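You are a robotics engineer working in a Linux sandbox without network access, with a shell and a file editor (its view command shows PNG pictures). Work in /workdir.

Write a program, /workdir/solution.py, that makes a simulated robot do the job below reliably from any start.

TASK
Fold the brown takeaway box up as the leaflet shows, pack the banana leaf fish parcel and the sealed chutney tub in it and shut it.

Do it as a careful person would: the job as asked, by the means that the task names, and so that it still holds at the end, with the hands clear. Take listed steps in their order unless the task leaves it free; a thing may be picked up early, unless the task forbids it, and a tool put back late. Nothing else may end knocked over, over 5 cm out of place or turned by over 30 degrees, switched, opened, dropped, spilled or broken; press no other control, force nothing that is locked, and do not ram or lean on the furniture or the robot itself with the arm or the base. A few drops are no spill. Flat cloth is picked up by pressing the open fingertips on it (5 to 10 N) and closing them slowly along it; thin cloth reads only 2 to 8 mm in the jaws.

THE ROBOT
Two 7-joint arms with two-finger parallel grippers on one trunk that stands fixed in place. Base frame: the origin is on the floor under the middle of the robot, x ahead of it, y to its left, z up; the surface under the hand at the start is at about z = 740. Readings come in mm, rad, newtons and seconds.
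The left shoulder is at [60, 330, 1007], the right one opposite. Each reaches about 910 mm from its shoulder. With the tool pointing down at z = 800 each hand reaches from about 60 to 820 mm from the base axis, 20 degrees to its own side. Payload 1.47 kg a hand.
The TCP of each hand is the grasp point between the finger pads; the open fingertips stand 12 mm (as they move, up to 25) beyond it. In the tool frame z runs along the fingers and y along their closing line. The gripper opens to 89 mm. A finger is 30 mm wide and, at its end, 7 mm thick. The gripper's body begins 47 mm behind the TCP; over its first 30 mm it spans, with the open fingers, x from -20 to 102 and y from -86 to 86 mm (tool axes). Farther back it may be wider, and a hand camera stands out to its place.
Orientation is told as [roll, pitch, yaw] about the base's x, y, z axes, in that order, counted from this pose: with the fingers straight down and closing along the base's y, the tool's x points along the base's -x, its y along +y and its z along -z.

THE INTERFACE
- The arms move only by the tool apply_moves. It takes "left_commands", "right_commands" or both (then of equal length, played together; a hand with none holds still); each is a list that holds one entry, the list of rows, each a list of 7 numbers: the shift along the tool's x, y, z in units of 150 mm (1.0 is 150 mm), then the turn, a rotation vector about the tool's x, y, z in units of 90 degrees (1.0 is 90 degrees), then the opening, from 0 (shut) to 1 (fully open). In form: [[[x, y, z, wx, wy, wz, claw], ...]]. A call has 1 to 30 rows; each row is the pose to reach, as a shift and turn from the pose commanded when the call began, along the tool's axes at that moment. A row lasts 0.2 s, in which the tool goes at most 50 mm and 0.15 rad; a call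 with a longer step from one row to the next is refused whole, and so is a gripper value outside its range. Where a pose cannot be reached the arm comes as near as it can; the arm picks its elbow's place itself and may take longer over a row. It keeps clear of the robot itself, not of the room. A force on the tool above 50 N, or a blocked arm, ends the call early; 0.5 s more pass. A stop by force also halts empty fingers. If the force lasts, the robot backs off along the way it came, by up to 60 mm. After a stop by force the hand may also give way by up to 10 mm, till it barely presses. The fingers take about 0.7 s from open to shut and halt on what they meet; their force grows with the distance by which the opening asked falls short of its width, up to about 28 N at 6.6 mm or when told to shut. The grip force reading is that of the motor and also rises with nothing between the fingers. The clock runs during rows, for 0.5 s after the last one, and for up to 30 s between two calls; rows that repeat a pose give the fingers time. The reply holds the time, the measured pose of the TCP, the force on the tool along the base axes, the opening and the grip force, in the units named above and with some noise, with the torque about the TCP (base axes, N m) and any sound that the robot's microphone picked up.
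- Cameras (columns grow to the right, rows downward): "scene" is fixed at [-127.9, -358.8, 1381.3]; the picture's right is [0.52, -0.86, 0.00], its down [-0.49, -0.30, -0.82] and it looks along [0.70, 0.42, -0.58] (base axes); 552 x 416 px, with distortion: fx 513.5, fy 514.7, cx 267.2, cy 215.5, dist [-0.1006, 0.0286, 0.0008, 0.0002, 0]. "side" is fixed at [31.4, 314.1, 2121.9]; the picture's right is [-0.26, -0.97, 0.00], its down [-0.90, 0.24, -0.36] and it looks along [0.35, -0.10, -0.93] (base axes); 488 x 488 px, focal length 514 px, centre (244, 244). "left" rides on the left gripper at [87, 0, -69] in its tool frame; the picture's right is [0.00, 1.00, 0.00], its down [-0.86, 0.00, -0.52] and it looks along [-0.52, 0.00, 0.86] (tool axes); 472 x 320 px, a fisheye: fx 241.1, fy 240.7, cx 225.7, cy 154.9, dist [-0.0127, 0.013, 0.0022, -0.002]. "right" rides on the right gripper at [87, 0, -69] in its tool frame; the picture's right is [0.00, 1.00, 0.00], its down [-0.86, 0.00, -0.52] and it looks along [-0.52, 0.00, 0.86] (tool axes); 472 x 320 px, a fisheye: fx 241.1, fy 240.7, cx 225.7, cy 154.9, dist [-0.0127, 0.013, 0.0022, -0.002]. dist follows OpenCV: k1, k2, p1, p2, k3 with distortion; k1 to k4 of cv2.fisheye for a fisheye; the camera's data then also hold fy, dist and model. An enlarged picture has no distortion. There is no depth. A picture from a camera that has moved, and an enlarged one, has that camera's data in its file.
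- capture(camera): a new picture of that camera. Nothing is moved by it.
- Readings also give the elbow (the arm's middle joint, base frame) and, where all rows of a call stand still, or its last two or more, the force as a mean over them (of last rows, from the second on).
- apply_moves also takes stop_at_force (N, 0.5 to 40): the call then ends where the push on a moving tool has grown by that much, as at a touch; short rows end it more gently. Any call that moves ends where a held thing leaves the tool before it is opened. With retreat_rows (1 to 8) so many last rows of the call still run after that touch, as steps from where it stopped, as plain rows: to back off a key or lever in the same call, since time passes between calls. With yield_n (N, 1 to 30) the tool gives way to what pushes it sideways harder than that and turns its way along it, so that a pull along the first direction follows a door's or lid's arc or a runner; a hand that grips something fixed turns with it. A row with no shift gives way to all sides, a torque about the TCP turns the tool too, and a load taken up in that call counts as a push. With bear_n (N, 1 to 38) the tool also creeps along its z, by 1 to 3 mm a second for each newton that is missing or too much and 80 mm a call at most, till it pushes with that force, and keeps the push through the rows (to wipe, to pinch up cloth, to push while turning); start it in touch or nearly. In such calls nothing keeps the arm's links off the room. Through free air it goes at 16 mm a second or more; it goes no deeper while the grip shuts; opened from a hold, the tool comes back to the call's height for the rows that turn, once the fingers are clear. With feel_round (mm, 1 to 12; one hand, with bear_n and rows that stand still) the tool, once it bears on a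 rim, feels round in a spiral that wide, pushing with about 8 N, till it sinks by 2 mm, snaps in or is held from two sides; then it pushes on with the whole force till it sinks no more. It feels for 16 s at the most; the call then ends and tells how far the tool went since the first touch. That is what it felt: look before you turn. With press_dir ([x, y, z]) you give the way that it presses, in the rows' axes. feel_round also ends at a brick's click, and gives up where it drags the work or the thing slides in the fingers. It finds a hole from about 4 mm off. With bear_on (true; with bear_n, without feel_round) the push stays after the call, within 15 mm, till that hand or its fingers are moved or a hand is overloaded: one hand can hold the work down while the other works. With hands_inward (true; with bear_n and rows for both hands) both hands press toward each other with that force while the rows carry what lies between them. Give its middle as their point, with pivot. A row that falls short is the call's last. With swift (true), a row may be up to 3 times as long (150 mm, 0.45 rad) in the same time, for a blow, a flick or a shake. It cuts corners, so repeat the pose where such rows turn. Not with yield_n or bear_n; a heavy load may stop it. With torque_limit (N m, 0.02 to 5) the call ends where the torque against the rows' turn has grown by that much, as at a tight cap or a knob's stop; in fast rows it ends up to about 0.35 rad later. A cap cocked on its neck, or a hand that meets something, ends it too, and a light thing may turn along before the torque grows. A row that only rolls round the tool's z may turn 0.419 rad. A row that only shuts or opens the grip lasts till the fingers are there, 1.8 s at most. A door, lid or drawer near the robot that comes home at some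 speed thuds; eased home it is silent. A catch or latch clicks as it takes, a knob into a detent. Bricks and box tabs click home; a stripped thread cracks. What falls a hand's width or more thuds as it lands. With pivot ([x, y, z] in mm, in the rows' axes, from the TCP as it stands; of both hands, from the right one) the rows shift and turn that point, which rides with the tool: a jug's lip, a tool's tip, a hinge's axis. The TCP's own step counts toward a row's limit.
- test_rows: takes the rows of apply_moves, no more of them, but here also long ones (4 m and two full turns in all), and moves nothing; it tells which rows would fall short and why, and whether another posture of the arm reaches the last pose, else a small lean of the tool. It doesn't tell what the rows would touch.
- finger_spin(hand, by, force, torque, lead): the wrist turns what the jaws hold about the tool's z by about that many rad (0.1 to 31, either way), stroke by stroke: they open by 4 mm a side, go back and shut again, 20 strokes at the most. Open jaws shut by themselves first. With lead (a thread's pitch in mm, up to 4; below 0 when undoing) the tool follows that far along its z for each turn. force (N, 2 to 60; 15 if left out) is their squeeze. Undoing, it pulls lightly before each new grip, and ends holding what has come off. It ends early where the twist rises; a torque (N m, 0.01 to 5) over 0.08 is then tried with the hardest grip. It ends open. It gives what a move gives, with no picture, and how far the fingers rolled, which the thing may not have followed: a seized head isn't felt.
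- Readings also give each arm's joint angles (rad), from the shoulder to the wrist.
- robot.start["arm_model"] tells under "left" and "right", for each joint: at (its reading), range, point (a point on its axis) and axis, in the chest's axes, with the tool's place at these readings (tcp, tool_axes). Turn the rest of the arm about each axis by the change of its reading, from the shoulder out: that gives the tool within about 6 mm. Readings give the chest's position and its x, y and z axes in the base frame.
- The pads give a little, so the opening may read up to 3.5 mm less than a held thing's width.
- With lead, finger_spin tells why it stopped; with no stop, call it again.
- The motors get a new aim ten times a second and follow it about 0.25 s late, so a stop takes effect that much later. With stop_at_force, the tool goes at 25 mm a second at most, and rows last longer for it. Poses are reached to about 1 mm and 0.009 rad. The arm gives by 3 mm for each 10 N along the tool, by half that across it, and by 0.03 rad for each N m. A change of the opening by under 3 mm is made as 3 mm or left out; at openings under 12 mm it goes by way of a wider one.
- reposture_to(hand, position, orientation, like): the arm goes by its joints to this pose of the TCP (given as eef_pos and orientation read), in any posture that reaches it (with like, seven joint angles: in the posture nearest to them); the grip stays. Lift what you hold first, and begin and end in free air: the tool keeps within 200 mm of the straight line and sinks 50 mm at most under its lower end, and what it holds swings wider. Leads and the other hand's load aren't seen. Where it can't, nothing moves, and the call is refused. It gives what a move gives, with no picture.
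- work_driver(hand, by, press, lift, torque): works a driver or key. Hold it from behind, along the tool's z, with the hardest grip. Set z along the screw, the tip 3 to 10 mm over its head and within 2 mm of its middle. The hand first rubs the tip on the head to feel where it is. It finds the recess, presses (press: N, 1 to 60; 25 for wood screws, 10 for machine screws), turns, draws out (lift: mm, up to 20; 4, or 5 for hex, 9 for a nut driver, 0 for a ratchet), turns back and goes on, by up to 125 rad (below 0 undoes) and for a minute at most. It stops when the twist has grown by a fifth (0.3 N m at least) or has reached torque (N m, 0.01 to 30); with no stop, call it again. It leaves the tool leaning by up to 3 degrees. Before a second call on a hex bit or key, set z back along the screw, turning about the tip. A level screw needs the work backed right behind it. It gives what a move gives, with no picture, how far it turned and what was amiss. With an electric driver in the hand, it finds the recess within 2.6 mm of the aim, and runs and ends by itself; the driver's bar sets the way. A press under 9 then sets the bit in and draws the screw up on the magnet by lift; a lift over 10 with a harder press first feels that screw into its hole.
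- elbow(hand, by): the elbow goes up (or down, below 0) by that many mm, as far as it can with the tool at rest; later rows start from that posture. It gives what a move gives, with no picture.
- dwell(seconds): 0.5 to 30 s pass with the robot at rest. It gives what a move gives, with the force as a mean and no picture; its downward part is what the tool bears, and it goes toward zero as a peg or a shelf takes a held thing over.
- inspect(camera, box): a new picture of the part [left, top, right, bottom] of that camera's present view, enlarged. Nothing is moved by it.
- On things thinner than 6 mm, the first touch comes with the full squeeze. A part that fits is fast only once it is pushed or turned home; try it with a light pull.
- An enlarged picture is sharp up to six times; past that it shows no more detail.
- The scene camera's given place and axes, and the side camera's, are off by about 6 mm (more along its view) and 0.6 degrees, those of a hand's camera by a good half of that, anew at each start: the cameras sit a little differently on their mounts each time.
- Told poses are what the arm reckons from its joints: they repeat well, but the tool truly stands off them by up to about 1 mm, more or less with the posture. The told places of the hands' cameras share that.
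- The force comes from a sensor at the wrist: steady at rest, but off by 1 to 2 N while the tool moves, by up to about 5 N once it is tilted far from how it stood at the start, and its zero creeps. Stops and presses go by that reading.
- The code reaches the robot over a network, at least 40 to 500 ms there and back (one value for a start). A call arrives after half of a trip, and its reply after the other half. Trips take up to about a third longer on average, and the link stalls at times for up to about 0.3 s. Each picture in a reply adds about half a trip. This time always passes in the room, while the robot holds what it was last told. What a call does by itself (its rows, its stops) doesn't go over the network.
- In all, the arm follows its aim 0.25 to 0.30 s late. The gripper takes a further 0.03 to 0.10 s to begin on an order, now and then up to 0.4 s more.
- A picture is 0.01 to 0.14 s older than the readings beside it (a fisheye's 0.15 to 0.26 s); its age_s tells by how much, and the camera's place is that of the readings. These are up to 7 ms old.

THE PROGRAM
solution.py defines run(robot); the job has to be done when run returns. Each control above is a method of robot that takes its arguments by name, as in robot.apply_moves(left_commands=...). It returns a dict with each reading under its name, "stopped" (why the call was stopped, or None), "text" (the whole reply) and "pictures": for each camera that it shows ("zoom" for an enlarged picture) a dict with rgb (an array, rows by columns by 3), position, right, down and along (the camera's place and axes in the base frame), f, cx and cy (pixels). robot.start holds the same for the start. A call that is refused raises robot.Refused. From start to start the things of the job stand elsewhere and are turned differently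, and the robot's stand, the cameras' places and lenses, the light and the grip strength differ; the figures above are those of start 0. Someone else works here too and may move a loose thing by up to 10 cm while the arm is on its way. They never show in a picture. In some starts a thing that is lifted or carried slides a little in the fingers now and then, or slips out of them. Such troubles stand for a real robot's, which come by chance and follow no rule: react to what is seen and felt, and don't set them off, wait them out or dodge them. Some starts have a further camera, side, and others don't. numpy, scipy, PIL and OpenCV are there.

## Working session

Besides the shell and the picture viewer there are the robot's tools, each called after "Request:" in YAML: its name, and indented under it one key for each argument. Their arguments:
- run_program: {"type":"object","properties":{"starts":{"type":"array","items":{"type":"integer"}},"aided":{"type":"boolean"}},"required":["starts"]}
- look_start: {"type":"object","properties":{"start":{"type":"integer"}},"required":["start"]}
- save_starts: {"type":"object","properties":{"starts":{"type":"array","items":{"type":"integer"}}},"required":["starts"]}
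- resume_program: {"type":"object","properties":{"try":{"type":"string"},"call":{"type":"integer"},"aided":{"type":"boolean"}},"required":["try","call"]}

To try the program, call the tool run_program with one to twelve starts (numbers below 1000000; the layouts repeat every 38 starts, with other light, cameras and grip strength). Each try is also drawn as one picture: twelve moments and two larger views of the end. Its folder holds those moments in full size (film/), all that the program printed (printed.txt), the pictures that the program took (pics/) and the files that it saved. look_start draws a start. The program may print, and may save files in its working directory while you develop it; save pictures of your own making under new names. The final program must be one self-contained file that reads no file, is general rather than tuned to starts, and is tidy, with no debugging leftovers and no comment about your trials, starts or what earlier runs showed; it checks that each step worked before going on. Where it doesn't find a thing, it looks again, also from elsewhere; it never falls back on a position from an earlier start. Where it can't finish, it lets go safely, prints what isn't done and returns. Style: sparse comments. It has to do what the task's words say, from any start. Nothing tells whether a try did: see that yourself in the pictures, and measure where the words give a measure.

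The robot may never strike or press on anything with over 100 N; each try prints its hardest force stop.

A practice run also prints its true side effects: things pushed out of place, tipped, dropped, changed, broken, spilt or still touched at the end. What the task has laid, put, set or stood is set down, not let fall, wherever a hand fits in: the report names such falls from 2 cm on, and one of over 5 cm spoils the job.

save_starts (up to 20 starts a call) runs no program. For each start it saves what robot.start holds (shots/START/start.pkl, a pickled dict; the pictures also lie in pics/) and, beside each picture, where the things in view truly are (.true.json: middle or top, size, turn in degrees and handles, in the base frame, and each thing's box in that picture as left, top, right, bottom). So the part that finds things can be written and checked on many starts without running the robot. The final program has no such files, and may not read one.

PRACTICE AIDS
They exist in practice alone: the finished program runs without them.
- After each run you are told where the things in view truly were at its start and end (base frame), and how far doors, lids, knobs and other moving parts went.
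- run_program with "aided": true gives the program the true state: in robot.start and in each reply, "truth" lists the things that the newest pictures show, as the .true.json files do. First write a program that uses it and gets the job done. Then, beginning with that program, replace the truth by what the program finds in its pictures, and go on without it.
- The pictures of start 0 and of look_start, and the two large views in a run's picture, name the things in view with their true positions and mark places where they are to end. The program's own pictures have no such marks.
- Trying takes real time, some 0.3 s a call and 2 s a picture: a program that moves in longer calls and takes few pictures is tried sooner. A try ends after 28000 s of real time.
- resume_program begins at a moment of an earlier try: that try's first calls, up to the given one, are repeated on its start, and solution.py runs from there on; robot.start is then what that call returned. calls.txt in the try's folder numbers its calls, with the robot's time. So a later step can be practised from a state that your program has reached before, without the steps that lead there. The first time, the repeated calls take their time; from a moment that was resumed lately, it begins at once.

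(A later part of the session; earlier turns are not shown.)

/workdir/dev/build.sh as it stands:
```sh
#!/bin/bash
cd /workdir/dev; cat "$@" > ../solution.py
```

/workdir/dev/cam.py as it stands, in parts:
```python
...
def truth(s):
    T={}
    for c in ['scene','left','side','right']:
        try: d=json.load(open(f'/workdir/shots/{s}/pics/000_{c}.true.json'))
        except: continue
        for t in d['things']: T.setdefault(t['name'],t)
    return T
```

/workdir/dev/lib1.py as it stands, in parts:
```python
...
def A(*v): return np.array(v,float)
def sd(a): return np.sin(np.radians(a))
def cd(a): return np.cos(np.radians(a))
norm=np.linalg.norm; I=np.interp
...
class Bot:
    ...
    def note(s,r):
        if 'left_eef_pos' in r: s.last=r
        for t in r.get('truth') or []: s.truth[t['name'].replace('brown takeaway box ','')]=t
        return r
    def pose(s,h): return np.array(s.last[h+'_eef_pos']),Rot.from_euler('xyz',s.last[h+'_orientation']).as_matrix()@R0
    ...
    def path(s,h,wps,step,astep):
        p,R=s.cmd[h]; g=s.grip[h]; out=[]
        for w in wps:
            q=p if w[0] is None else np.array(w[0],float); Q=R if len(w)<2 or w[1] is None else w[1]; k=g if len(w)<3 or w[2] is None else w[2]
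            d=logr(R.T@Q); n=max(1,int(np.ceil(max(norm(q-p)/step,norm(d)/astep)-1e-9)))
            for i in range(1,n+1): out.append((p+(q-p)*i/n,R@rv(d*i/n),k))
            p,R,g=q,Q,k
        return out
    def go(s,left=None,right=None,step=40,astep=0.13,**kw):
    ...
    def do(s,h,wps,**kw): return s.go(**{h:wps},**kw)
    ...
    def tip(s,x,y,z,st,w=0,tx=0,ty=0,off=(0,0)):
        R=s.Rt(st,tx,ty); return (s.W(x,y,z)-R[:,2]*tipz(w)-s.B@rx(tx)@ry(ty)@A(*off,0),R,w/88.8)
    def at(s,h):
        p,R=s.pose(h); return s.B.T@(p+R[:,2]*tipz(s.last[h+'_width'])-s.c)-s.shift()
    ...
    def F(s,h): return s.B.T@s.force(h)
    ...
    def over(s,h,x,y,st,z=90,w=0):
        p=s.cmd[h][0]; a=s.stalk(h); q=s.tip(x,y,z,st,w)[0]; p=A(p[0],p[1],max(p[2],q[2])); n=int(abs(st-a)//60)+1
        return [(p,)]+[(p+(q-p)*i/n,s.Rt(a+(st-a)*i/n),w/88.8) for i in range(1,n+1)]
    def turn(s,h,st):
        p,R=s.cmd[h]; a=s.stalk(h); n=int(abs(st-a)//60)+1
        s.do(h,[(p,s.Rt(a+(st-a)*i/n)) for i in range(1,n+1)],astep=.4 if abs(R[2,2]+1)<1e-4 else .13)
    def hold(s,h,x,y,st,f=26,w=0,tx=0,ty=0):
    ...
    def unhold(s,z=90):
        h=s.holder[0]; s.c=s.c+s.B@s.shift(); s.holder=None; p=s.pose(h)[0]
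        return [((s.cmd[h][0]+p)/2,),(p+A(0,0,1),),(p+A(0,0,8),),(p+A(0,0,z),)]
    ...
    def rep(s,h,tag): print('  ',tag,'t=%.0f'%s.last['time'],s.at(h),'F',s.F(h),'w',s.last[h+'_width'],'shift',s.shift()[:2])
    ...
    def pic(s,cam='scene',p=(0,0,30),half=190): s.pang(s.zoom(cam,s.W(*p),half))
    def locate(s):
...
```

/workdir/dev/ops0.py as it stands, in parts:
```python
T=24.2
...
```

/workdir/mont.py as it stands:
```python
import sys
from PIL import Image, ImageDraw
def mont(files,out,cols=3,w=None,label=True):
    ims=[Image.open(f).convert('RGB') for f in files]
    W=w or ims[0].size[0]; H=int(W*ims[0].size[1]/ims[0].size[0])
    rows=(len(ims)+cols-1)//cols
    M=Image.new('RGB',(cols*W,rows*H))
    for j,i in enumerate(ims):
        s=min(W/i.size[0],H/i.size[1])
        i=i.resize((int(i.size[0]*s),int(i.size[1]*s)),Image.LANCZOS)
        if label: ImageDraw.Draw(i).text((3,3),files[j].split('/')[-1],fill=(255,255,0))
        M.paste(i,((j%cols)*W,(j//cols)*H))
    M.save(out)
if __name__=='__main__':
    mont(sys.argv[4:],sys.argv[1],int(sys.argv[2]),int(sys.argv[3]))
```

Request:
resume_program:
  try: "028_start28"
  call: 33
  aided: true

```text
start 28: the program ran to its end; ended at 114 s after 24 calls; force stops 1, the hardest at 50 N; side effects: fish box is still touched; picture: runs/029_start28/film.png
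truly, at the start (base frame, mm): brown takeaway box middle [394.0, 131.0, 741.0], turned -92.0 degrees; banana leaf fish parcel middle [328.0, -192.0, 758.0], turned 137.0 degrees; brown takeaway box inside top [396.0, 131.0, 743.0], turned -92.0 degrees; sealed chutney tub middle [393.0, -122.0, 760.0], turned 137.0 degrees; small steel tray middle [352.0, -166.0, 746.0], turned 137.0 degrees; brown takeaway box back wall middle [506.0, 127.0, 741.0], turned to -0.0 degrees (shut 90.0, open 0.0); brown takeaway box right back ear middle [501.0, 4.0, 741.0], turned to 0.0 degrees (shut 90.0, open 0.0); brown takeaway box right side middle [390.0, 7.0, 741.0], turned to 0.0 degrees (shut 90.0, open 0.0); brown takeaway box left side middle [398.0, 255.0, 741.0], turned to 0.0 degrees (shut 90.0, open 0.0); brown takeaway box left back ear middle [509.0, 251.0, 741.0], turned to 0.0 degrees (shut 90.0, open 0.0); brown takeaway box front wall middle [282.0, 135.0, 741.0], turned to -0.0 degrees (shut 90.0, open 0.0); brown takeaway box left front ear middle [286.0, 259.0, 741.0], turned to -0.0 degrees (shut 90.0, open 0.0); brown takeaway box lid middle [612.0, 124.0, 741.0], turned to 0.0 degrees (shut 90.0, open 0.0); brown takeaway box wall top middle [254.0, 136.0, 741.0], turned to -0.0 degrees (shut 90.0, open 0.0); brown takeaway box right front ear middle [277.0, 11.0, 741.0], turned to -0.0 degrees (shut 90.0, open 0.0); brown takeaway box right lid wing middle [612.0, 10.0, 741.0], turned to 0.0 degrees (shut 90.0, open 0.0)
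truly, at the end (base frame, mm): brown takeaway box middle [464.0, 75.0, 741.0], turned -99.0 degrees; banana leaf fish parcel middle [328.0, -192.0, 758.0], turned 137.0 degrees; brown takeaway box inside top [465.0, 75.0, 743.0], turned -99.0 degrees; sealed chutney tub middle [393.0, -122.0, 760.0], turned 137.0 degrees; brown takeaway box front wall middle [353.0, 93.0, 742.0], turned to 0.0 degrees (shut 90.0, open 0.0); brown takeaway box right side middle [448.0, -23.0, 767.0], turned to 89.7 degrees (shut 90.0, open 0.0); brown takeaway box left back ear middle [589.0, 165.0, 766.0], turned to -22.2 degrees (shut 90.0, open 0.0); brown takeaway box left side middle [480.0, 173.0, 767.0], turned to 89.7 degrees (shut 90.0, open 0.0); brown takeaway box wall top middle [325.0, 98.0, 742.0], turned to 1.2 degrees (shut 90.0, open 0.0); brown takeaway box right front ear middle [337.0, -17.0, 766.0], turned to -24.7 degrees (shut 90.0, open 0.0); brown takeaway box left front ear middle [370.0, 176.0, 767.0], turned to 30.3 degrees (shut 90.0, open 0.0); brown takeaway box inner wall middle [298.0, 102.0, 742.0], turned to -0.0 degrees (shut 90.0, open 0.0); brown takeaway box back wall middle [574.0, 57.0, 741.0], turned to 0.0 degrees (shut 90.0, open 0.0); brown takeaway box right back ear middle [553.0, -52.0, 766.0], turned to -24.7 degrees (shut 90.0, open 0.0); brown takeaway box left lid wing middle [701.0, 151.0, 742.0], turned to 0.0 degrees (shut 90.0, open 0.0); small steel tray middle [352.0, -166.0, 746.0], turned 137.0 degrees
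truly, parts that move: brown takeaway box back wall turns from 90 (shut) to 0 (open) degrees: -0 at the start, -0 to 0.8 on the way, 0 at the end; brown takeaway box right back ear turns from 90 (shut) to 0 (open) degrees: 0 at the start, -48.3 to 0.3 on the way, -24.7 at the end; brown takeaway box right side turns from 90 (shut) to 0 (open) degrees: 0 at the start, 0 to 151.7 on the way, 89.7 at the end; brown takeaway box left side turns from 90 (shut) to 0 (open) degrees: 0 at the start, 0 to 150.7 on the way, 89.7 at the end; brown takeaway box left back ear turns from 90 (shut) to 0 (open) degrees: 0 at the start, -44.6 to 0.3 on the way, -22.2 at the end; brown takeaway box front wall turns from 90 (shut) to 0 (open) degrees: -0 at the start, -3 to 0.2 on the way, 0 at the end; brown takeaway box left front ear turns from 90 (shut) to 0 (open) degrees: -0 at the start, -44.7 to 63.6 on the way, 30.3 at the end; brown takeaway box lid turns from 90 (shut) to 0 (open) degrees: 0 at the start, -0.3 to 0 on the way, -0 at the end
    427,128,741 y-90 t0 LBE=-22 LFE=-22 LS=89 RBE=-24 RFE=-24 RS=90
   0 t=88 [-114.9 -123.8    7.8] F [-0.6  0.  -0.3] w 0.0 shift [0. 0.]
    427,128,741 y-90 t0 LBE=-22 LFE=1 LS=90 RBE=-24 RFE=-24 RS=90
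   30 t=90 [ -94.2 -127.4    7.4] F [-0.9 -1.   0.1] w 0.0 shift [0. 0.]
    427,128,741 y-90 t0 LBE=-22 LFE=29 LS=93 RBE=-24 RFE=-24 RS=90
   60 t=92 [ -90.2 -125.6    7.7] F [-16.1 -17.7  12.6] w 0.0 shift [4.2 4.6]
    432,124,742 y-90 t0 FW=-1 LBE=-22 LFE=33 LS=95 RBE=-24 RFE=-24 RS=90 WT=1
   90 t=94 [ -76.2 -110.2    8.2] F [-26.7 -18.9  18.2] w 0.0 shift [7.6 8.7]
    448,108,742 y-91 t1 FW=-3 LBE=-22 LFE=37 LS=96 RBE=-24 RFE=-24 RS=90 WT=3
   115 t=96 [-60.3 -94.1   7.7] F [-17.  -22.6  17. ] w 0.0 shift [7.  8.5]
    463,91,742 y-92 t0 FW=-1 LBE=-22 LFE=38 LS=95 RBE=-24 RFE=-24 RS=90 WT=3
   140 t=98 [-59.7 -68.6  10.2] F [ 3.7 -6.2  7.6] w 0.0 shift [4.5 6.9]
    467,88,741 y-94 t0 LBE=-22 LFE=63 LS=88 RBE=-24 RFE=-24 RS=89 WT=1
    467,88,741 y-94 t0 LBE=-22 LFE=30 LS=89 RBE=-24 RFE=-24 RS=89 WT=1
    467,88,741 y-94 t0 LBE=-22 LFE=30 LS=89 RBE=-24 RFE=-24 RS=89 WT=1
  !! ['stopped in row 3 (right hand): the force on the tool passed its limit at 50 N (the readings are from after the stop); the commanded pose is now the measured one']
    464,75,741 y-99 t0 LBE=-22 LFE=30 LS=89 RBE=-24 RFE=-24 RS=89 WT=1
```

```bash
cd /workdir; python3 - <<'E'
import sys; sys.path.insert(0,'dev')
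from cam import *
seen={}
for s in range(38):
    for n,t in truth(s).items():
        if n not in seen:
            seen[n]=1; print(s,{k:v for k,v in t.items() if k not in('box',)})
E
python3 mont.py pics/t.png 3 520 $(ls runs/029_start28/pics/*zoom.png | head -3)
```

```text
0 {'name': 'brown takeaway box', 'centre': [445.0, 88.0, 741.0], 'size': [198.0, 173.0, 3.0], 'yaw': -76.0, 'tilt': 0, 'foot_top_z': [740.0, 743.0]}
0 {'name': 'banana leaf fish parcel', 'centre': [596.0, -158.0, 758.0], 'size': [52.0, 100.0, 28.0], 'yaw': -8.0, 'tilt': 0, 'foot_top_z': [744.0, 772.0]}
0 {'name': 'brown takeaway box inside', 'top': [447.0, 88.0, 743.0], 'size': [171.0, 136.0], 'yaw': -76.0}
0 {'name': 'sealed chutney tub', 'centre': [582.0, -253.0, 760.0], 'size': [51.0, 51.0, 32.0], 'yaw': -8.0, 'tilt': 0, 'foot_top_z': [744.0, 776.0]}
0 {'name': 'small steel tray', 'centre': [591.0, -194.0, 746.0], 'size': [125.0, 200.0, 13.0], 'yaw': -8.0, 'tilt': 0, 'foot_top_z': [740.0, 753.0]}
0 {'name': 'brown takeaway box right side', 'centre': [474.0, -33.0, 741.0], 'moves': 'turns', 'axis': [-0.97, -0.24, 0.0], 'pivot': [468.0, -9.0, 741.0], 'now': 0.0, 'shut_open': [90.0, 0.0]}
0 {'name': 'brown takeaway box right front ear', 'centre': [365.0, -60.0, 741.0], 'handles': [[342.0, -61.0, 741.0]], 'moves': 'turns', 'axis': [-0.24, 0.97, 0.0], 'pivot': [394.0, -53.0, 741.0], 'now': -0.0, 'shut_open': [90.0, 0.0]}
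0 {'name': 'brown takeaway box left side', 'centre': [415.0, 208.0, 741.0], 'moves': 'turns', 'axis': [0.97, 0.24, 0.0], 'pivot': [421.0, 184.0, 741.0], 'now': 0.0, 'shut_open': [90.0, 0.0]}
0 {'name': 'brown takeaway box left back ear', 'centre': [524.0, 234.0, 741.0], 'handles': [[547.0, 230.0, 741.0]], 'moves': 'turns', 'axis': [0.24, -0.97, 0.0], 'pivot': [496.0, 228.0, 741.0], 'now': 0.0, 'shut_open': [90.0, 0.0]}
0 {'name': 'brown takeaway box left front ear', 'centre': [306.0, 181.0, 741.0], 'handles': [[287.0, 166.0, 741.0]], 'moves': 'turns', 'axis': [-0.24, 0.97, 0.0], 'pivot': [335.0, 189.0, 741.0], 'now': -0.0, 'shut_open': [90.0, 0.0]}
0 {'name': 'brown takeaway box right back ear', 'centre': [582.0, -7.0, 741.0], 'handles': [[602.0, 3.0, 741.0]], 'moves': 'turns', 'axis': [0.24, -0.97, 0.0], 'pivot': [555.0, -14.0, 741.0], 'now': 0.0, 'shut_open': [90.0, 0.0]}
0 {'name': 'brown takeaway box back wall', 'centre': [553.0, 114.0, 741.0], 'moves': 'turns', 'axis': [0.24, -0.97, 0.0], 'pivot': [529.0, 108.0, 741.0], 'now': -0.0, 'shut_open': [90.0, 0.0]}
0 {'name': 'brown takeaway box front wall', 'centre': [336.0, 61.0, 741.0], 'moves': 'turns', 'axis': [-0.24, 0.97, 0.0], 'pivot': [361.0, 67.0, 741.0], 'now': -0.0, 'shut_open': [90.0, 0.0]}
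0 {'name': 'brown takeaway box wall top', 'centre': [309.0, 54.0, 741.0], 'moves': 'turns', 'axis': [-0.24, 0.97, 0.0], 'pivot': [312.0, 55.0, 741.0], 'now': -0.0, 'shut_open': [90.0, 0.0]}
0 {'name': 'brown takeaway box inner wall', 'centre': [282.0, 48.0, 741.0], 'handles': [[265.0, 44.0, 741.0]], 'moves': 'turns', 'axis': [-0.24, 0.97, 0.0], 'pivot': [306.0, 54.0, 741.0], 'now': -0.0, 'shut_open': [90.0, 0.0]}
0 {'name': 'brown takeaway box left lid wing', 'centre': [633.0, 251.0, 741.0], 'handles': [[641.0, 268.0, 741.0]], 'moves': 'turns', 'axis': [0.97, 0.24, 0.0], 'pivot': [635.0, 231.0, 741.0], 'now': 0.0, 'shut_open': [90.0, 0.0]}
1 {'name': 'yellow napkin', 'centre': [611.0, -409.0, 746.0], 'corners': [[494.0, -352.0, 745.0], [434.0, -504.0, 742.0], [770.0, -425.0, 749.0], [805.0, -343.0, 749.0]], 'top_z': 767.0, 'own_corners': [[537.0, -408.0, 741.0], [434.0, -504.0, 742.0], [621.0, -347.0, 742.0], [805.0, -343.0, 749.0]], 'lies_open': 0.54}
2 {'name': 'brown takeaway box right lid wing', 'centre': [588.0, -213.0, 741.0], 'handles': [[590.0, -231.0, 741.0]], 'moves': 'turns', 'axis': [-0.84, 0.54, 0.0], 'pivot': [596.0, -195.0, 741.0], 'now': 0.0, 'shut_open': [90.0, 0.0]}
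2 {'name': 'brown takeaway box lid', 'centre': [647.0, -115.0, 741.0], 'moves': 'turns', 'axis': [-0.54, -0.84, 0.0], 'pivot': [578.0, -71.0, 741.0], 'now': 0.0, 'shut_open': [90.0, 0.0]}
20 {'name': 'brown takeaway box lid flap', 'centre': [539.0, 496.0, 741.0], 'handles': [[541.0, 509.0, 741.0]], 'moves': 'turns', 'axis': [0.98, -0.19, 0.0], 'pivot': [535.0, 475.0, 741.0], 'now': 0.0, 'shut_open': [90.0, 0.0]}
```

View /workdir/pics/t.png

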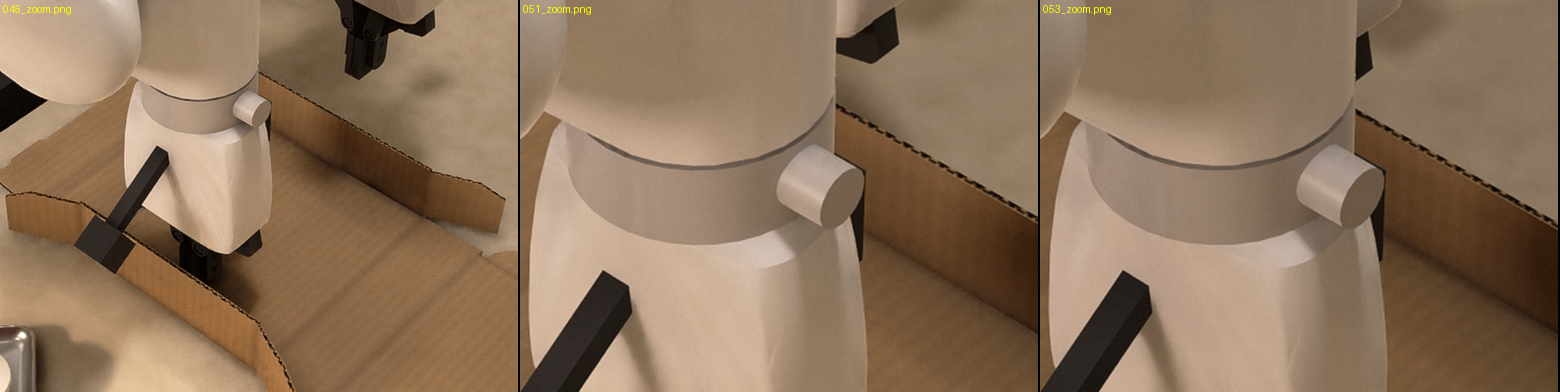

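```bash
cd /workdir
cat > dev/e11.py <<'E'
def ear(b,h,sx,sy,st,end=140,z=14,trace=(),wait=0):
    def P(ph,d=1.5,z=z,r=44):
        n=A(cd(ph),sd(ph)); e=A(-sd(ph),cd(ph))
        c=e*r+n*(1.45-d)+A(16*np.clip(n[0]*4,-1,1),9*np.clip(n[1]*4,-1,1))
        return b.tip(sx*(99+c[0]),sy*(83.2+c[1]),z,st)
    b.do(h,[P(-25,-14,90,30),P(-25,-14,z,30)]); a=-20
    for e in (*trace,end):
        b.do(h,[P(t) for t in list(range(a,e,10))+[e]*2],step=12); a=e
        if trace: b.rep(h,e); b.pic(p=(sx*70,sy*80,20),half=90)
        assert norm(b.F(h))<8
    if wait: b.note(b.r.dwell(seconds=wait))
    b.do(h,[P(t) for t in (end-15,end-30,100,90,80)]+[P(80,-4)])
    if trace: b.pic(p=(sx*70,sy*80,20),half=90)
    b.do(h,[P(80,-6,90)]); b.pic(p=(sx*70,sy*80,20),half=90)
def reset(b,h,sg,st):
    b.do(h,[b.tip(sg*135,0,90,st),b.tip(sg*135,0,30,st)])
    for x in (113,110):
        b.do(h,[b.tip(sg*x,0,30,st)]*3,step=8); b.rep(h,x); b.pic(p=(sg*70,0,20),half=120)
    b.note(b.r.dwell(seconds=4))
    b.do(h,[b.tip(sg*130,0,30,st),b.tip(sg*130,0,90,st)],step=15);b.pic(p=(sg*70,0,20),half=120)
def run(robot):
    b=Bot(robot); b.locate(); b.holder=('left',b.pose('left')[0])
    ear(b,'right',1,1,-270,145,trace=(30,60,90,115),wait=8); ear(b,'right',1,-1,-270,150,wait=8)
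    reset(b,'right',1,-270)
E
cd dev; ./build.sh lib1.py ops1.py e11.py
```

```text
(no output)
```

Request:
resume_program:
  try: "028_start28"
  call: 46
  aided: true

```text
start 28: the program ran to its end; ended at 168 s after 32 calls; force stops 0; side effects: fish box is still touched; picture: runs/030_start28/film.png
truly, at the start (base frame, mm): brown takeaway box middle [394.0, 131.0, 741.0], turned -92.0 degrees; banana leaf fish parcel middle [328.0, -192.0, 758.0], turned 137.0 degrees; brown takeaway box inside top [396.0, 131.0, 743.0], turned -92.0 degrees; sealed chutney tub middle [393.0, -122.0, 760.0], turned 137.0 degrees; small steel tray middle [352.0, -166.0, 746.0], turned 137.0 degrees; brown takeaway box back wall middle [506.0, 127.0, 741.0], turned to -0.0 degrees (shut 90.0, open 0.0); brown takeaway box right back ear middle [501.0, 4.0, 741.0], turned to 0.0 degrees (shut 90.0, open 0.0); brown takeaway box right side middle [390.0, 7.0, 741.0], turned to 0.0 degrees (shut 90.0, open 0.0); brown takeaway box left side middle [398.0, 255.0, 741.0], turned to 0.0 degrees (shut 90.0, open 0.0); brown takeaway box left back ear middle [509.0, 251.0, 741.0], turned to 0.0 degrees (shut 90.0, open 0.0); brown takeaway box front wall middle [282.0, 135.0, 741.0], turned to -0.0 degrees (shut 90.0, open 0.0); brown takeaway box left front ear middle [286.0, 259.0, 741.0], turned to -0.0 degrees (shut 90.0, open 0.0); brown takeaway box lid middle [612.0, 124.0, 741.0], turned to 0.0 degrees (shut 90.0, open 0.0); brown takeaway box wall top middle [254.0, 136.0, 741.0], turned to -0.0 degrees (shut 90.0, open 0.0); brown takeaway box right front ear middle [277.0, 11.0, 741.0], turned to -0.0 degrees (shut 90.0, open 0.0); brown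 takeaway box right lid wing middle [612.0, 10.0, 741.0], turned to 0.0 degrees (shut 90.0, open 0.0)
truly, at the end (base frame, mm): brown takeaway box middle [428.0, 129.0, 741.0], turned -90.0 degrees; banana leaf fish parcel middle [328.0, -192.0, 758.0], turned 137.0 degrees; brown takeaway box inside top [429.0, 129.0, 743.0], turned -90.0 degrees; sealed chutney tub middle [393.0, -122.0, 760.0], turned 137.0 degrees; brown takeaway box left side middle [428.0, 231.0, 766.0], turned to 82.4 degrees (shut 90.0, open 0.0); brown takeaway box left back ear middle [520.0, 205.0, 770.0], turned to 71.2 degrees (shut 90.0, open 0.0); brown takeaway box right side middle [428.0, 30.0, 767.0], turned to 90.8 degrees (shut 90.0, open 0.0); brown takeaway box left front ear middle [335.0, 204.0, 770.0], turned to 71.9 degrees (shut 90.0, open 0.0); brown takeaway box back wall middle [539.0, 129.0, 741.0], turned to 0.1 degrees (shut 90.0, open 0.0); brown takeaway box right front ear middle [343.0, 59.0, 766.0], turned to 87.3 degrees (shut 90.0, open 0.0); brown takeaway box right back ear middle [514.0, 58.0, 766.0], turned to 84.3 degrees (shut 90.0, open 0.0); brown takeaway box front wall middle [316.0, 129.0, 742.0], turned to 0.1 degrees (shut 90.0, open 0.0); brown takeaway box wall top middle [287.0, 129.0, 742.0], turned to -0.0 degrees (shut 90.0, open 0.0); brown takeaway box inner wall middle [259.0, 129.0, 742.0], turned to -0.0 degrees (shut 90.0, open 0.0); brown takeaway box left lid wing middle [649.0, 243.0, 741.0], turned to 0.0 degrees (shut 90.0, open 0.0); brown takeaway box lid middle [646.0, 129.0, 742.0], turned to -0.1 degrees (shut 90.0, open 0.0)
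truly, parts that move: brown takeaway box back wall turns from 90 (shut) to 0 (open) degrees: -0 at the start, -0 to 0.1 on the way, 0.1 at the end; brown takeaway box right back ear turns from 90 (shut) to 0 (open) degrees: 0 at the start, -24.7 to 142.5 on the way, 84.3 at the end; brown takeaway box right side turns from 90 (shut) to 0 (open) degrees: 0 at the start, 0 to 92 on the way, 90.8 at the end; brown takeaway box left side turns from 90 (shut) to 0 (open) degrees: 0 at the start, 0 to 89.5 on the way, 82.4 at the end; brown takeaway box left back ear turns from 90 (shut) to 0 (open) degrees: 0 at the start, -22.2 to 138.6 on the way, 71.2 at the end; brown takeaway box front wall turns from 90 (shut) to 0 (open) degrees: -0 at the start, -0 to 0.1 on the way, 0.1 at the end; brown takeaway box left front ear turns from 90 (shut) to 0 (open) degrees: -0 at the start, -22.2 to 139.7 on the way, 71.9 at the end; brown takeaway box lid turns from 90 (shut) to 0 (open) degrees: 0 at the start, -0.1 to 0 on the way, -0.1 at the end
    427,128,741 y-90 t0 LBE=71 LFE=71 LS=82 RBE=-24 RFE=-24 RS=90
   30 t=115 [ 92.9 130.2  13.9] F [0.4 0.8 0.1] w 0.0 shift [0. 0.]
    427,128,741 y-90 t0 LBE=71 LFE=71 LS=82 RBE=30 RS=90
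   60 t=117 [ 76.9 114.4  14.5] F [0.7 0.7 0. ] w 0.0 shift [0. 0.]
    427,128,741 y-90 t0 LBE=71 LFE=71 LS=82 RBE=61 RS=90
   90 t=119 [54.6 92.  14.4] F [0.1 0.6 0.1] w 0.0 shift [0. 0.]
    427,128,741 y-90 t0 LBE=71 LFE=71 LS=82 RBE=98 RS=91
   115 t=121 [43.  73.6 13.7] F [-0.2  0.8  0.3] w 0.0 shift [ 0.1 -0. ]
    427,128,741 y-90 t0 LBE=71 LFE=71 LS=82 RBE=116 RFE=-24 RS=90
   145 t=123 [57.6 55.2 14.3] F [-0.9  0.2  0.4] w 0.0 shift [ 0.1 -0. ]
    427,128,741 y-90 t0 LBE=71 LFE=71 LS=82 RBE=142 RFE=-24 RS=87
    427,128,741 y-90 t0 LBE=71 LFE=71 LS=82 RBE=84 RS=87
    427,128,741 y-90 t0 LBE=71 LFE=71 LS=82 RBE=84 RS=87
    427,128,741 y-90 t0 LBE=71 LFE=71 LS=82 RBE=84 RFE=87 RS=86
   113 t=159 [115.1  -0.2  30.3] F [ 4.5 -1.3  1.8] w 0.0 shift [0.2 0.1]
    427,128,741 y-90 t0 LBE=71 LFE=71 LS=82 RBE=84 RFE=87 RS=92
   110 t=160 [115.1  -0.1  30.3] F [ 9.3 -2.2  4.3] w 0.0 shift [0.1 0.1]
    427,128,741 y-90 t0 LBE=71 LFE=71 LS=82 RBE=84 RFE=87 RS=92
    428,129,741 y-90 t0 LBE=71 LFE=71 LS=82 RBE=84 RFE=87 RS=90
```

```bash
cd /workdir
cat > dev/ops2.py <<'E'
def floor(b,h,x,y,st,**kw):
    b.do(h,[b.tip(x,y,z,st,**kw) for z in (6,3,1.5,0,-1,-2,-2)])
    z0=b.B.T@(b.pose(h)[0]-b.tip(x,y,0,st,**kw)[0]); print('   z0 %.1f'%z0[2],b.F(h)); return z0[2]
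def side(b,h,sg,st,end=152,wait=8):
    z0=floor(b,h,sg*170,0,st)
    def P(th):
        r=50-I(th,[0,20,60],[9,9,6])
        return b.tip(sg*(99+r*cd(th)+1.45*sd(th)+16),0,z0+1.45+(r+I(th,[0,20,60],[9,6,0]))*sd(th)-1.45*cd(th)-.6*(th==0),st)
    b.do(h,[P(0),P(0)],step=4); b.rep(h,0)
    b.do(h,[P(t) for t in np.linspace(5,end,24)]+[P(end)]); b.rep(h,end); b.note(b.r.dwell(seconds=wait))
    b.do(h,[P(125),b.tip(sg*120,0,60,st),b.tip(sg*120,0,90,st)])
def ear(b,h,sx,sy,st,end=148,a=-20,z=14,wait=8):
    def P(ph,d=1.5,z=z,r=44):
        n=A(cd(ph),sd(ph)); e=A(-sd(ph),cd(ph))
        c=e*r+n*(1.45-d)+A(16*np.clip(n[0]*4,-1,1),9*np.clip(n[1]*4,-1,1))
        return b.tip(sx*(99+c[0]),sy*(83.2+c[1]),z,st)
    b.do(h,[P(a-5,-14,90,30),P(a-5,-14,z,30)]+[P(t) for t in list(range(a,end,10))+[end]*2],step=25)
    assert norm(b.F(h))<8
    b.note(b.r.dwell(seconds=wait))
    b.do(h,[P(t) for t in (end-15,end-30,100,90,80)]+[P(80,-4),P(80,-6,90)])
def reset(b,h,sg,st):
    b.do(h,[b.tip(sg*135,0,90,st),b.tip(sg*135,0,30,st),b.tip(sg*120,0,30,st)]+[b.tip(sg*112,0,30,st)]*8+[b.tip(sg*130,0,30,st),b.tip(sg*130,0,90,st)],step=25)
def pair(b,h,X,near,far):
    d=A(*far)-near; m=(A(*far)+near)/2
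    return b.tip(X,m[0],m[1],OUT[h],w=norm(d),tx=np.degrees(np.arctan2(d[1],d[0])))
def crank(b,h,X):
    st=0; z0=floor(b,h,X,-216,st)
    b.do(h,[b.tip(X,-198.5,z0-.6,st)]*2,step=4); b.rep(h,0); ref=b.at(h)[1]+191
    def P(th,c,dz=0): return b.tip(X,-86.6-(104.4-c)*cd(th)-1.45*sd(th)+ref,z0+max(3*(dz>0),(104.4-c)*sd(th)-dz),st)
    b.do(h,[P(t,I(t,[0,15,30],[8,5.5,4.5])) for t in (1,2.5,4,6,9,12,15,18,21,24,27,30)]); b.note(b.r.dwell(seconds=4)); b.rep(h,30)
    b.do(h,[P(t,3) for t in (24,18,12)]+[b.tip(X,-216,16,st),b.tip(X,-216,z0+3,st)])
    b.do(h,[P(t,I(t,[8,20,33,48,70],[3,6,11,14,15]),10) for t in (7,7,10,13,16,20,24,28,33,38,43,48,55,62,70)],step=8); b.rep(h,70); b.pic(p=(0,-90,50),half=130)
    def Q(a,s,r=46):
        f=a+s
        return b.tip(X,-86.6-50*cd(a)-r*cd(f)-1.45*sd(f)+ref+I(f,[175,205],[0,24]),z0+1.45+50*sd(a)+r*sd(f)-1.45*cd(f),st)
    for seg in ([(58,50),(72,48),(88,46)],[(90,60),(90,75)],[(90,90),(90,102)],[(90,114),(90,126)],[(90,136),(90,145)]):
        b.do(h,[Q(*k) for k in seg],step=7); b.rep(h,seg[-1]); b.pic(p=(0,-90,50),half=130)
        assert norm(b.F(h))<22
    b.note(b.r.dwell(seconds=6))
    b.do(h,[Q(86,116),Q(80,90),Q(65,70),b.tip(X,-95,125,st)]); b.pic(p=(0,-90,50),half=130)
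E
cat > dev/e12.py <<'E'
def run(robot):
    b=Bot(robot); b.locate(); b.holder=('left',b.pose('left')[0]); b.go(left=b.unhold())
    b.go(left=b.over('left',-130,-130,270),right=b.over('right',62,0,-270))
    b.hold('right',62,0,-270)
    ear(b,'left',-1,-1,270,a=50); ear(b,'left',-1,1,270,a=50); reset(b,'left',-1,270)
    b.go(right=b.unhold()); b.locate()
    b.go(left=b.over('left',-70,55,270,120),right=b.over('right',100,-150,-270,120))
    b.turn('right',0)
    b.go(left=b.over('left',-35,50,270,40),right=b.over('right',15,-216,0))
    b.hold('left',-35,50,270,tx=-15)
    crank(b,'right',15)
E
cd dev; ./build.sh lib1.py ops2.py e12.py
```

```text
(no output)
```

Request:
resume_program:
  try: "030_start28"
  call: 78
  aided: true

```text
start 28: the program ran to its end; ended at 266 s after 42 calls; force stops 0; side effects: fish box is still touched; picture: runs/031_start28/film.png
truly, at the start (base frame, mm): brown takeaway box middle [394.0, 131.0, 741.0], turned -92.0 degrees; banana leaf fish parcel middle [328.0, -192.0, 758.0], turned 137.0 degrees; brown takeaway box inside top [396.0, 131.0, 743.0], turned -92.0 degrees; sealed chutney tub middle [393.0, -122.0, 760.0], turned 137.0 degrees; small steel tray middle [352.0, -166.0, 746.0], turned 137.0 degrees; brown takeaway box back wall middle [506.0, 127.0, 741.0], turned to -0.0 degrees (shut 90.0, open 0.0); brown takeaway box right back ear middle [501.0, 4.0, 741.0], turned to 0.0 degrees (shut 90.0, open 0.0); brown takeaway box right side middle [390.0, 7.0, 741.0], turned to 0.0 degrees (shut 90.0, open 0.0); brown takeaway box left side middle [398.0, 255.0, 741.0], turned to 0.0 degrees (shut 90.0, open 0.0); brown takeaway box left back ear middle [509.0, 251.0, 741.0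], turned to 0.0 degrees (shut 90.0, open 0.0); brown takeaway box front wall middle [282.0, 135.0, 741.0], turned to -0.0 degrees (shut 90.0, open 0.0); brown takeaway box left front ear middle [286.0, 259.0, 741.0], turned to -0.0 degrees (shut 90.0, open 0.0); brown takeaway box lid middle [612.0, 124.0, 741.0], turned to 0.0 degrees (shut 90.0, open 0.0); brown takeaway box wall top middle [254.0, 136.0, 741.0], turned to -0.0 degrees (shut 90.0, open 0.0); brown takeaway box right front ear middle [277.0, 11.0, 741.0], turned to -0.0 degrees (shut 90.0, open 0.0); brown takeaway box right lid wing middle [612.0, 10.0, 741.0], turned to 0.0 degrees (shut 90.0, open 0.0)
truly, at the end (base frame, mm): brown takeaway box middle [427.0, 129.0, 741.0], turned -90.0 degrees; banana leaf fish parcel middle [328.0, -192.0, 758.0], turned 137.0 degrees; brown takeaway box inside top [429.0, 129.0, 743.0], turned -90.0 degrees; sealed chutney tub middle [393.0, -122.0, 760.0], turned 137.0 degrees; brown takeaway box left back ear middle [513.0, 201.0, 766.0], turned to 83.9 degrees (shut 90.0, open 0.0); brown takeaway box back wall middle [539.0, 130.0, 741.0], turned to 0.2 degrees (shut 90.0, open 0.0); brown takeaway box left side middle [426.0, 228.0, 767.0], turned to 90.0 degrees (shut 90.0, open 0.0); brown takeaway box inner wall middle [331.0, 129.0, 803.0], turned to 32.1 degrees (shut 90.0, open 0.0); brown takeaway box wall top middle [310.0, 129.0, 784.0], turned to 57.3 degrees (shut 90.0, open 0.0); brown takeaway box right back ear middle [513.0, 59.0, 766.0], turned to 84.2 degrees (shut 90.0, open 0.0); brown takeaway box front wall middle [325.0, 129.0, 761.0], turned to 51.7 degrees (shut 90.0, open 0.0); brown takeaway box right front ear middle [343.0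, 59.0, 767.0], turned to 87.4 degrees (shut 90.0, open 0.0); brown takeaway box left front ear middle [342.0, 199.0, 767.0], turned to 87.3 degrees (shut 90.0, open 0.0); brown takeaway box right side middle [428.0, 30.0, 767.0], turned to 90.0 degrees (shut 90.0, open 0.0); brown takeaway box lid middle [645.0, 131.0, 742.0], turned to -0.2 degrees (shut 90.0, open 0.0); brown takeaway box left lid wing middle [648.0, 245.0, 742.0], turned to 0.0 degrees (shut 90.0, open 0.0)
truly, parts that move: brown takeaway box back wall turns from 90 (shut) to 0 (open) degrees: -0 at the start, -0 to 0.2 on the way, 0.2 at the end; brown takeaway box right back ear turns from 90 (shut) to 0 (open) degrees: 0 at the start, -24.7 to 142.5 on the way, 84.2 at the end; brown takeaway box right side turns from 90 (shut) to 0 (open) degrees: 0 at the start, 0 to 92 on the way, 90 at the end; brown takeaway box left side turns from 90 (shut) to 0 (open) degrees: 0 at the start, 0 to 90.1 on the way, 90 at the end; brown takeaway box left back ear turns from 90 (shut) to 0 (open) degrees: 0 at the start, 0 to 142 on the way, 83.9 at the end; brown takeaway box front wall turns from 90 (shut) to 0 (open) degrees: -0 at the start, -0 to 90.5 on the way, 51.7 at the end; brown takeaway box left front ear turns from 90 (shut) to 0 (open) degrees: -0 at the start, -0 to 145.7 on the way, 87.3 at the end; brown takeaway box lid turns from 90 (shut) to 0 (open) degrees: 0 at the start, -0.2 to 0 on the way, -0.2 at the end
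    428,129,741 y-90 t0 LBE=71 LFE=71 LS=82 RBE=84 RFE=87 RS=90
  resync left [ 4.1 -1.8  1.2]
hold right [-0.6 -1. ] [ 0.7 -1.1 27. ]
    425,129,741 y-90 t0 LBE=83 LFE=86 LS=90 RBE=84 RFE=87 RS=90
hold left [-0.9  0.5] [-0.1 -1.2 27.1]
   z0 -0.4 [ 0.7 -0.1  3.9]
   0 t=232 [  14.9 -204.7   -0. ] F [ 0.4 -9.2  4.5] w 0.0 shift [-0.1  0.1]
   30 t=239 [  16.  -191.8   48. ] F [ 0.6 -5.5  1. ] w 0.0 shift [-0.2  1.1]
   70 t=246 [  14.3 -136.4   74.6] F [-0.  -3.8  2.7] w 0.0 shift [-0.3  1.3]
    427,129,741 y-90 t0 FW=39 IW=13 LBE=83 LFE=86 LS=89 RBE=84 RFE=87 RS=90 WT=44
   (88, 46) t=250 [ 15.6 -72.5  84.9] F [-0.8 -2.1  0.5] w 0.0 shift [-0.3  1.3]
    427,129,741 y-90 t0 FW=90 IW=6 LBE=83 LFE=90 LS=88 RBE=84 RFE=90 RS=90 WT=34
   (90, 75) t=251 [ 15.  -57.7  65.3] F [ 0.7 -1.9  2.7] w 0.0 shift [-0.3  1.3]
    427,129,741 y-90 t0 FW=90 IW=11 LBE=83 LFE=90 LS=88 RBE=84 RFE=90 RS=90 WT=63
   (90, 102) t=253 [ 13.5 -42.3  46.3] F [-0.2 -1.3  5.8] w 0.0 shift [-0.3  1.3]
    427,129,741 y-90 t0 FW=90 IW=9 LBE=83 LFE=90 LS=89 RBE=84 RFE=90 RS=90 WT=95
   (90, 126) t=255 [ 14.4 -36.7  28.8] F [-0.7  1.4  6. ] w 0.0 shift [-0.3  1.3]
    427,129,741 y-90 t0 FW=90 IW=32 LBE=83 LFE=90 LS=90 RBE=84 RFE=90 RS=90 WT=98
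   (90, 145) t=257 [ 15.5 -46.1  16.7] F [-0.5  3.2  3.8] w 0.0 shift [-0.3  1.3]
    427,129,741 y-90 t0 FW=90 IW=56 LBE=83 LFE=90 LS=90 RBE=84 RFE=90 RS=90 WT=98
    427,129,741 y-90 t0 FW=51 IW=32 LBE=83 LFE=87 LS=90 RBE=84 RFE=87 RS=90 WT=57
```

```bash
cd /workdir
python3 mont.py pics/t.png 3 520 $(ls runs/031_start28/pics/*zoom.png | tail -3); tail -3 runs/031_start28/calls.txt
```

```text
118 263.6 s dwell
119 266.1 s apply_moves
120 266.3 s inspect
```

View /workdir/pics/t.png

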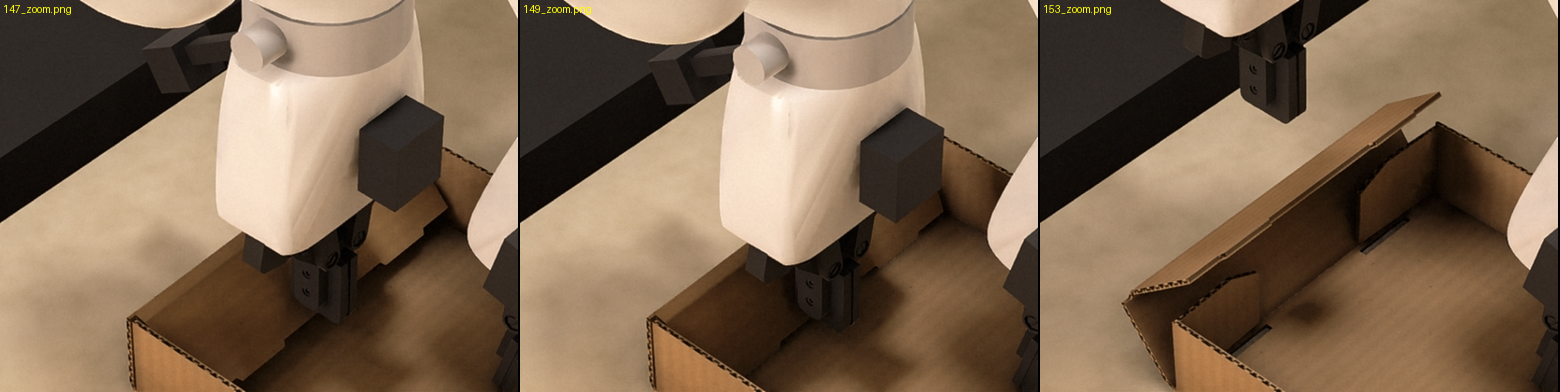

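```bash
cd /workdir; cat > dev/e13.py <<'E'
def run(robot):
    b=Bot(robot); b.locate(); b.holder=('left',b.pose('left')[0]); h='right'; b.rep(h,'start')
    for y,z in ((-51,11),(-55,8),(-58,6),(-61,5),(-64,5),(-67,5),(-70,5)):
        b.do(h,[b.tip(15,y,z,0)]*2,step=3); b.rep(h,y); b.pic(p=(0,-80,30),half=110)
        if norm(b.F(h))>22: break
    b.do(h,[b.tip(15,-50,8,0),b.tip(15,-45,100,0)]); b.pic(p=(0,-80,30),half=110)
E
cd dev; ./build.sh lib1.py ops2.py e13.py
```

```text
(no output)
```

Request:
resume_program:
  try: "031_start28"
  call: 117
  aided: true

```text
start 28: the program ran to its end; ended at 270 s after 18 calls; force stops 0; side effects: fish box is still touched; picture: runs/032_start28/film.png
truly, at the start (base frame, mm): brown takeaway box middle [394.0, 131.0, 741.0], turned -92.0 degrees; banana leaf fish parcel middle [328.0, -192.0, 758.0], turned 137.0 degrees; brown takeaway box inside top [396.0, 131.0, 743.0], turned -92.0 degrees; sealed chutney tub middle [393.0, -122.0, 760.0], turned 137.0 degrees; small steel tray middle [352.0, -166.0, 746.0], turned 137.0 degrees; brown takeaway box back wall middle [506.0, 127.0, 741.0], turned to -0.0 degrees (shut 90.0, open 0.0); brown takeaway box right back ear middle [501.0, 4.0, 741.0], turned to 0.0 degrees (shut 90.0, open 0.0); brown takeaway box right side middle [390.0, 7.0, 741.0], turned to 0.0 degrees (shut 90.0, open 0.0); brown takeaway box left side middle [398.0, 255.0, 741.0], turned to 0.0 degrees (shut 90.0, open 0.0); brown takeaway box left back ear middle [509.0, 251.0, 741.0], turned to 0.0 degrees (shut 90.0, open 0.0); brown takeaway box front wall middle [282.0, 135.0, 741.0], turned to -0.0 degrees (shut 90.0, open 0.0); brown takeaway box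 left front ear middle [286.0, 259.0, 741.0], turned to -0.0 degrees (shut 90.0, open 0.0); brown takeaway box lid middle [612.0, 124.0, 741.0], turned to 0.0 degrees (shut 90.0, open 0.0); brown takeaway box wall top middle [254.0, 136.0, 741.0], turned to -0.0 degrees (shut 90.0, open 0.0); brown takeaway box right front ear middle [277.0, 11.0, 741.0], turned to -0.0 degrees (shut 90.0, open 0.0); brown takeaway box right lid wing middle [612.0, 10.0, 741.0], turned to 0.0 degrees (shut 90.0, open 0.0)
truly, at the end (base frame, mm): brown takeaway box middle [423.0, 129.0, 741.0], turned -90.0 degrees; banana leaf fish parcel middle [328.0, -192.0, 758.0], turned 137.0 degrees; brown takeaway box inside top [425.0, 129.0, 743.0], turned -90.0 degrees; sealed chutney tub middle [393.0, -122.0, 760.0], turned 137.0 degrees; brown takeaway box left back ear middle [510.0, 200.0, 766.0], turned to 83.9 degrees (shut 90.0, open 0.0); brown takeaway box back wall middle [535.0, 129.0, 741.0], turned to 0.3 degrees (shut 90.0, open 0.0); brown takeaway box inner wall middle [328.0, 129.0, 802.0], turned to 35.8 degrees (shut 90.0, open 0.0); brown takeaway box left side middle [423.0, 228.0, 767.0], turned to 89.9 degrees (shut 90.0, open 0.0); brown takeaway box wall top middle [307.0, 130.0, 784.0], turned to 56.9 degrees (shut 90.0, open 0.0); brown takeaway box right back ear middle [509.0, 58.0, 766.0], turned to 84.2 degrees (shut 90.0, open 0.0); brown takeaway box front wall middle [321.0, 129.0, 761.0], turned to 51.8 degrees (shut 90.0, open 0.0); brown takeaway box right front ear middle [338.0, 60.0, 767.0], turned to 87.4 degrees (shut 90.0, open 0.0); brown takeaway box left front ear middle [339.0, 199.0, 767.0], turned to 87.3 degrees (shut 90.0, open 0.0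); brown takeaway box right side middle [423.0, 30.0, 767.0], turned to 90.0 degrees (shut 90.0, open 0.0); brown takeaway box lid middle [641.0, 128.0, 742.0], turned to -0.2 degrees (shut 90.0, open 0.0); brown takeaway box left lid wing middle [645.0, 242.0, 742.0], turned to 0.0 degrees (shut 90.0, open 0.0)
truly, parts that move: brown takeaway box back wall turns from 90 (shut) to 0 (open) degrees: -0 at the start, -0 to 0.3 on the way, 0.3 at the end; brown takeaway box right back ear turns from 90 (shut) to 0 (open) degrees: 0 at the start, 0 to 84.3 on the way, 84.2 at the end; brown takeaway box right side turns from 90 (shut) to 0 (open) degrees: 0 at the start, 0 to 90.8 on the way, 90 at the end; brown takeaway box left side turns from 90 (shut) to 0 (open) degrees: 0 at the start, 0 to 90.1 on the way, 89.9 at the end; brown takeaway box left back ear turns from 90 (shut) to 0 (open) degrees: 0 at the start, 0 to 142 on the way, 83.9 at the end; brown takeaway box front wall turns from 90 (shut) to 0 (open) degrees: -0 at the start, -0 to 90.5 on the way, 51.8 at the end; brown takeaway box left front ear turns from 90 (shut) to 0 (open) degrees: -0 at the start, -0 to 145.7 on the way, 87.3 at the end; brown takeaway box lid turns from 90 (shut) to 0 (open) degrees: 0 at the start, -0.3 to 0 on the way, -0.2 at the end
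    427,129,741 y-90 t0 FW=90 IW=56 LBE=83 LFE=90 LS=90 RBE=84 RFE=90 RS=90 WT=98
   start t=257 [ 14.2 -47.8  16.6] F [-0.1  3.   4. ] w 0.0 shift [0. 0.]
   -51 t=258 [ 14.4 -48.4  15. ] F [-1.   4.1  5.6] w 0.0 shift [0. 0.]
    427,129,741 y-90 t0 FW=90 IW=58 LBE=83 LFE=89 LS=90 RBE=84 RFE=89 RS=90 WT=97
   -55 t=260 [ 14.3 -48.9  14.4] F [-1.1  7.7  7.6] w 0.0 shift [0. 0.]
    427,129,741 y-90 t0 FW=89 IW=59 LBE=83 LFE=89 LS=90 RBE=84 RFE=89 RS=90 WT=97
   -58 t=262 [ 14.4 -49.6  14.1] F [-0.6 10.2  9.8] w 0.0 shift [-0.  -0.1]
    427,129,741 y-90 t0 FW=89 IW=61 LBE=83 LFE=89 LS=90 RBE=84 RFE=89 RS=90 WT=97
   -61 t=263 [ 14.2 -50.3  14.1] F [-0.3 12.2 11. ] w 0.0 shift [-0.  -0.3]
    427,129,741 y-90 t0 FW=88 IW=62 LBE=83 LFE=89 LS=90 RBE=84 RFE=89 RS=90 WT=96
   -64 t=265 [ 14.2 -50.5  14.2] F [-1.2 15.7  9.5] w 0.0 shift [ 0.2 -0.7]
    426,129,741 y-90 t0 FW=88 IW=62 LBE=83 LFE=89 LS=90 RBE=84 RFE=89 RS=90 WT=96
   -67 t=266 [ 13.9 -51.   14. ] F [-1.7 17.1  8.6] w 0.0 shift [ 0.3 -1.7]
    425,129,741 y-90 t0 FW=88 IW=63 LBE=83 LFE=89 LS=90 RBE=84 RFE=89 RS=90 WT=96
   -70 t=268 [ 13.  -51.4  14.1] F [-3.4 19.4  7.1] w 0.0 shift [ 1.1 -3.2]
    423,129,741 y-90 t0 FW=88 IW=64 LBE=83 LFE=89 LS=90 RBE=84 RFE=89 RS=90 WT=95
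  resync right [ 2.2 -1.3  1.2]
    423,129,741 y-90 t0 FW=51 IW=35 LBE=83 LFE=87 LS=89 RBE=84 RFE=87 RS=90 WT=56
```

```bash
cd /workdir; cat > dev/e13.py <<'E'
def run(robot):
    b=Bot(robot); b.locate(); b.holder=('left',b.pose('left')[0]); h='right'; b.rep(h,'start')
    for y,z in ((-49,13),(-53,15),(-57,16),(-61,16),(-65,15),(-69,13),(-73,12),(-76,12)):
        b.do(h,[b.tip(15,y,z,0)]*2,step=3); b.rep(h,y); b.pic(p=(0,-80,30),half=110)
        if norm(b.F(h))>20: break
    b.do(h,[b.tip(15,-50,12,0),b.tip(15,-45,100,0)]); b.pic(p=(0,-80,30),half=110)
E
cd dev; ./build.sh lib1.py ops2.py e13.py
```

```text
(no output)
```

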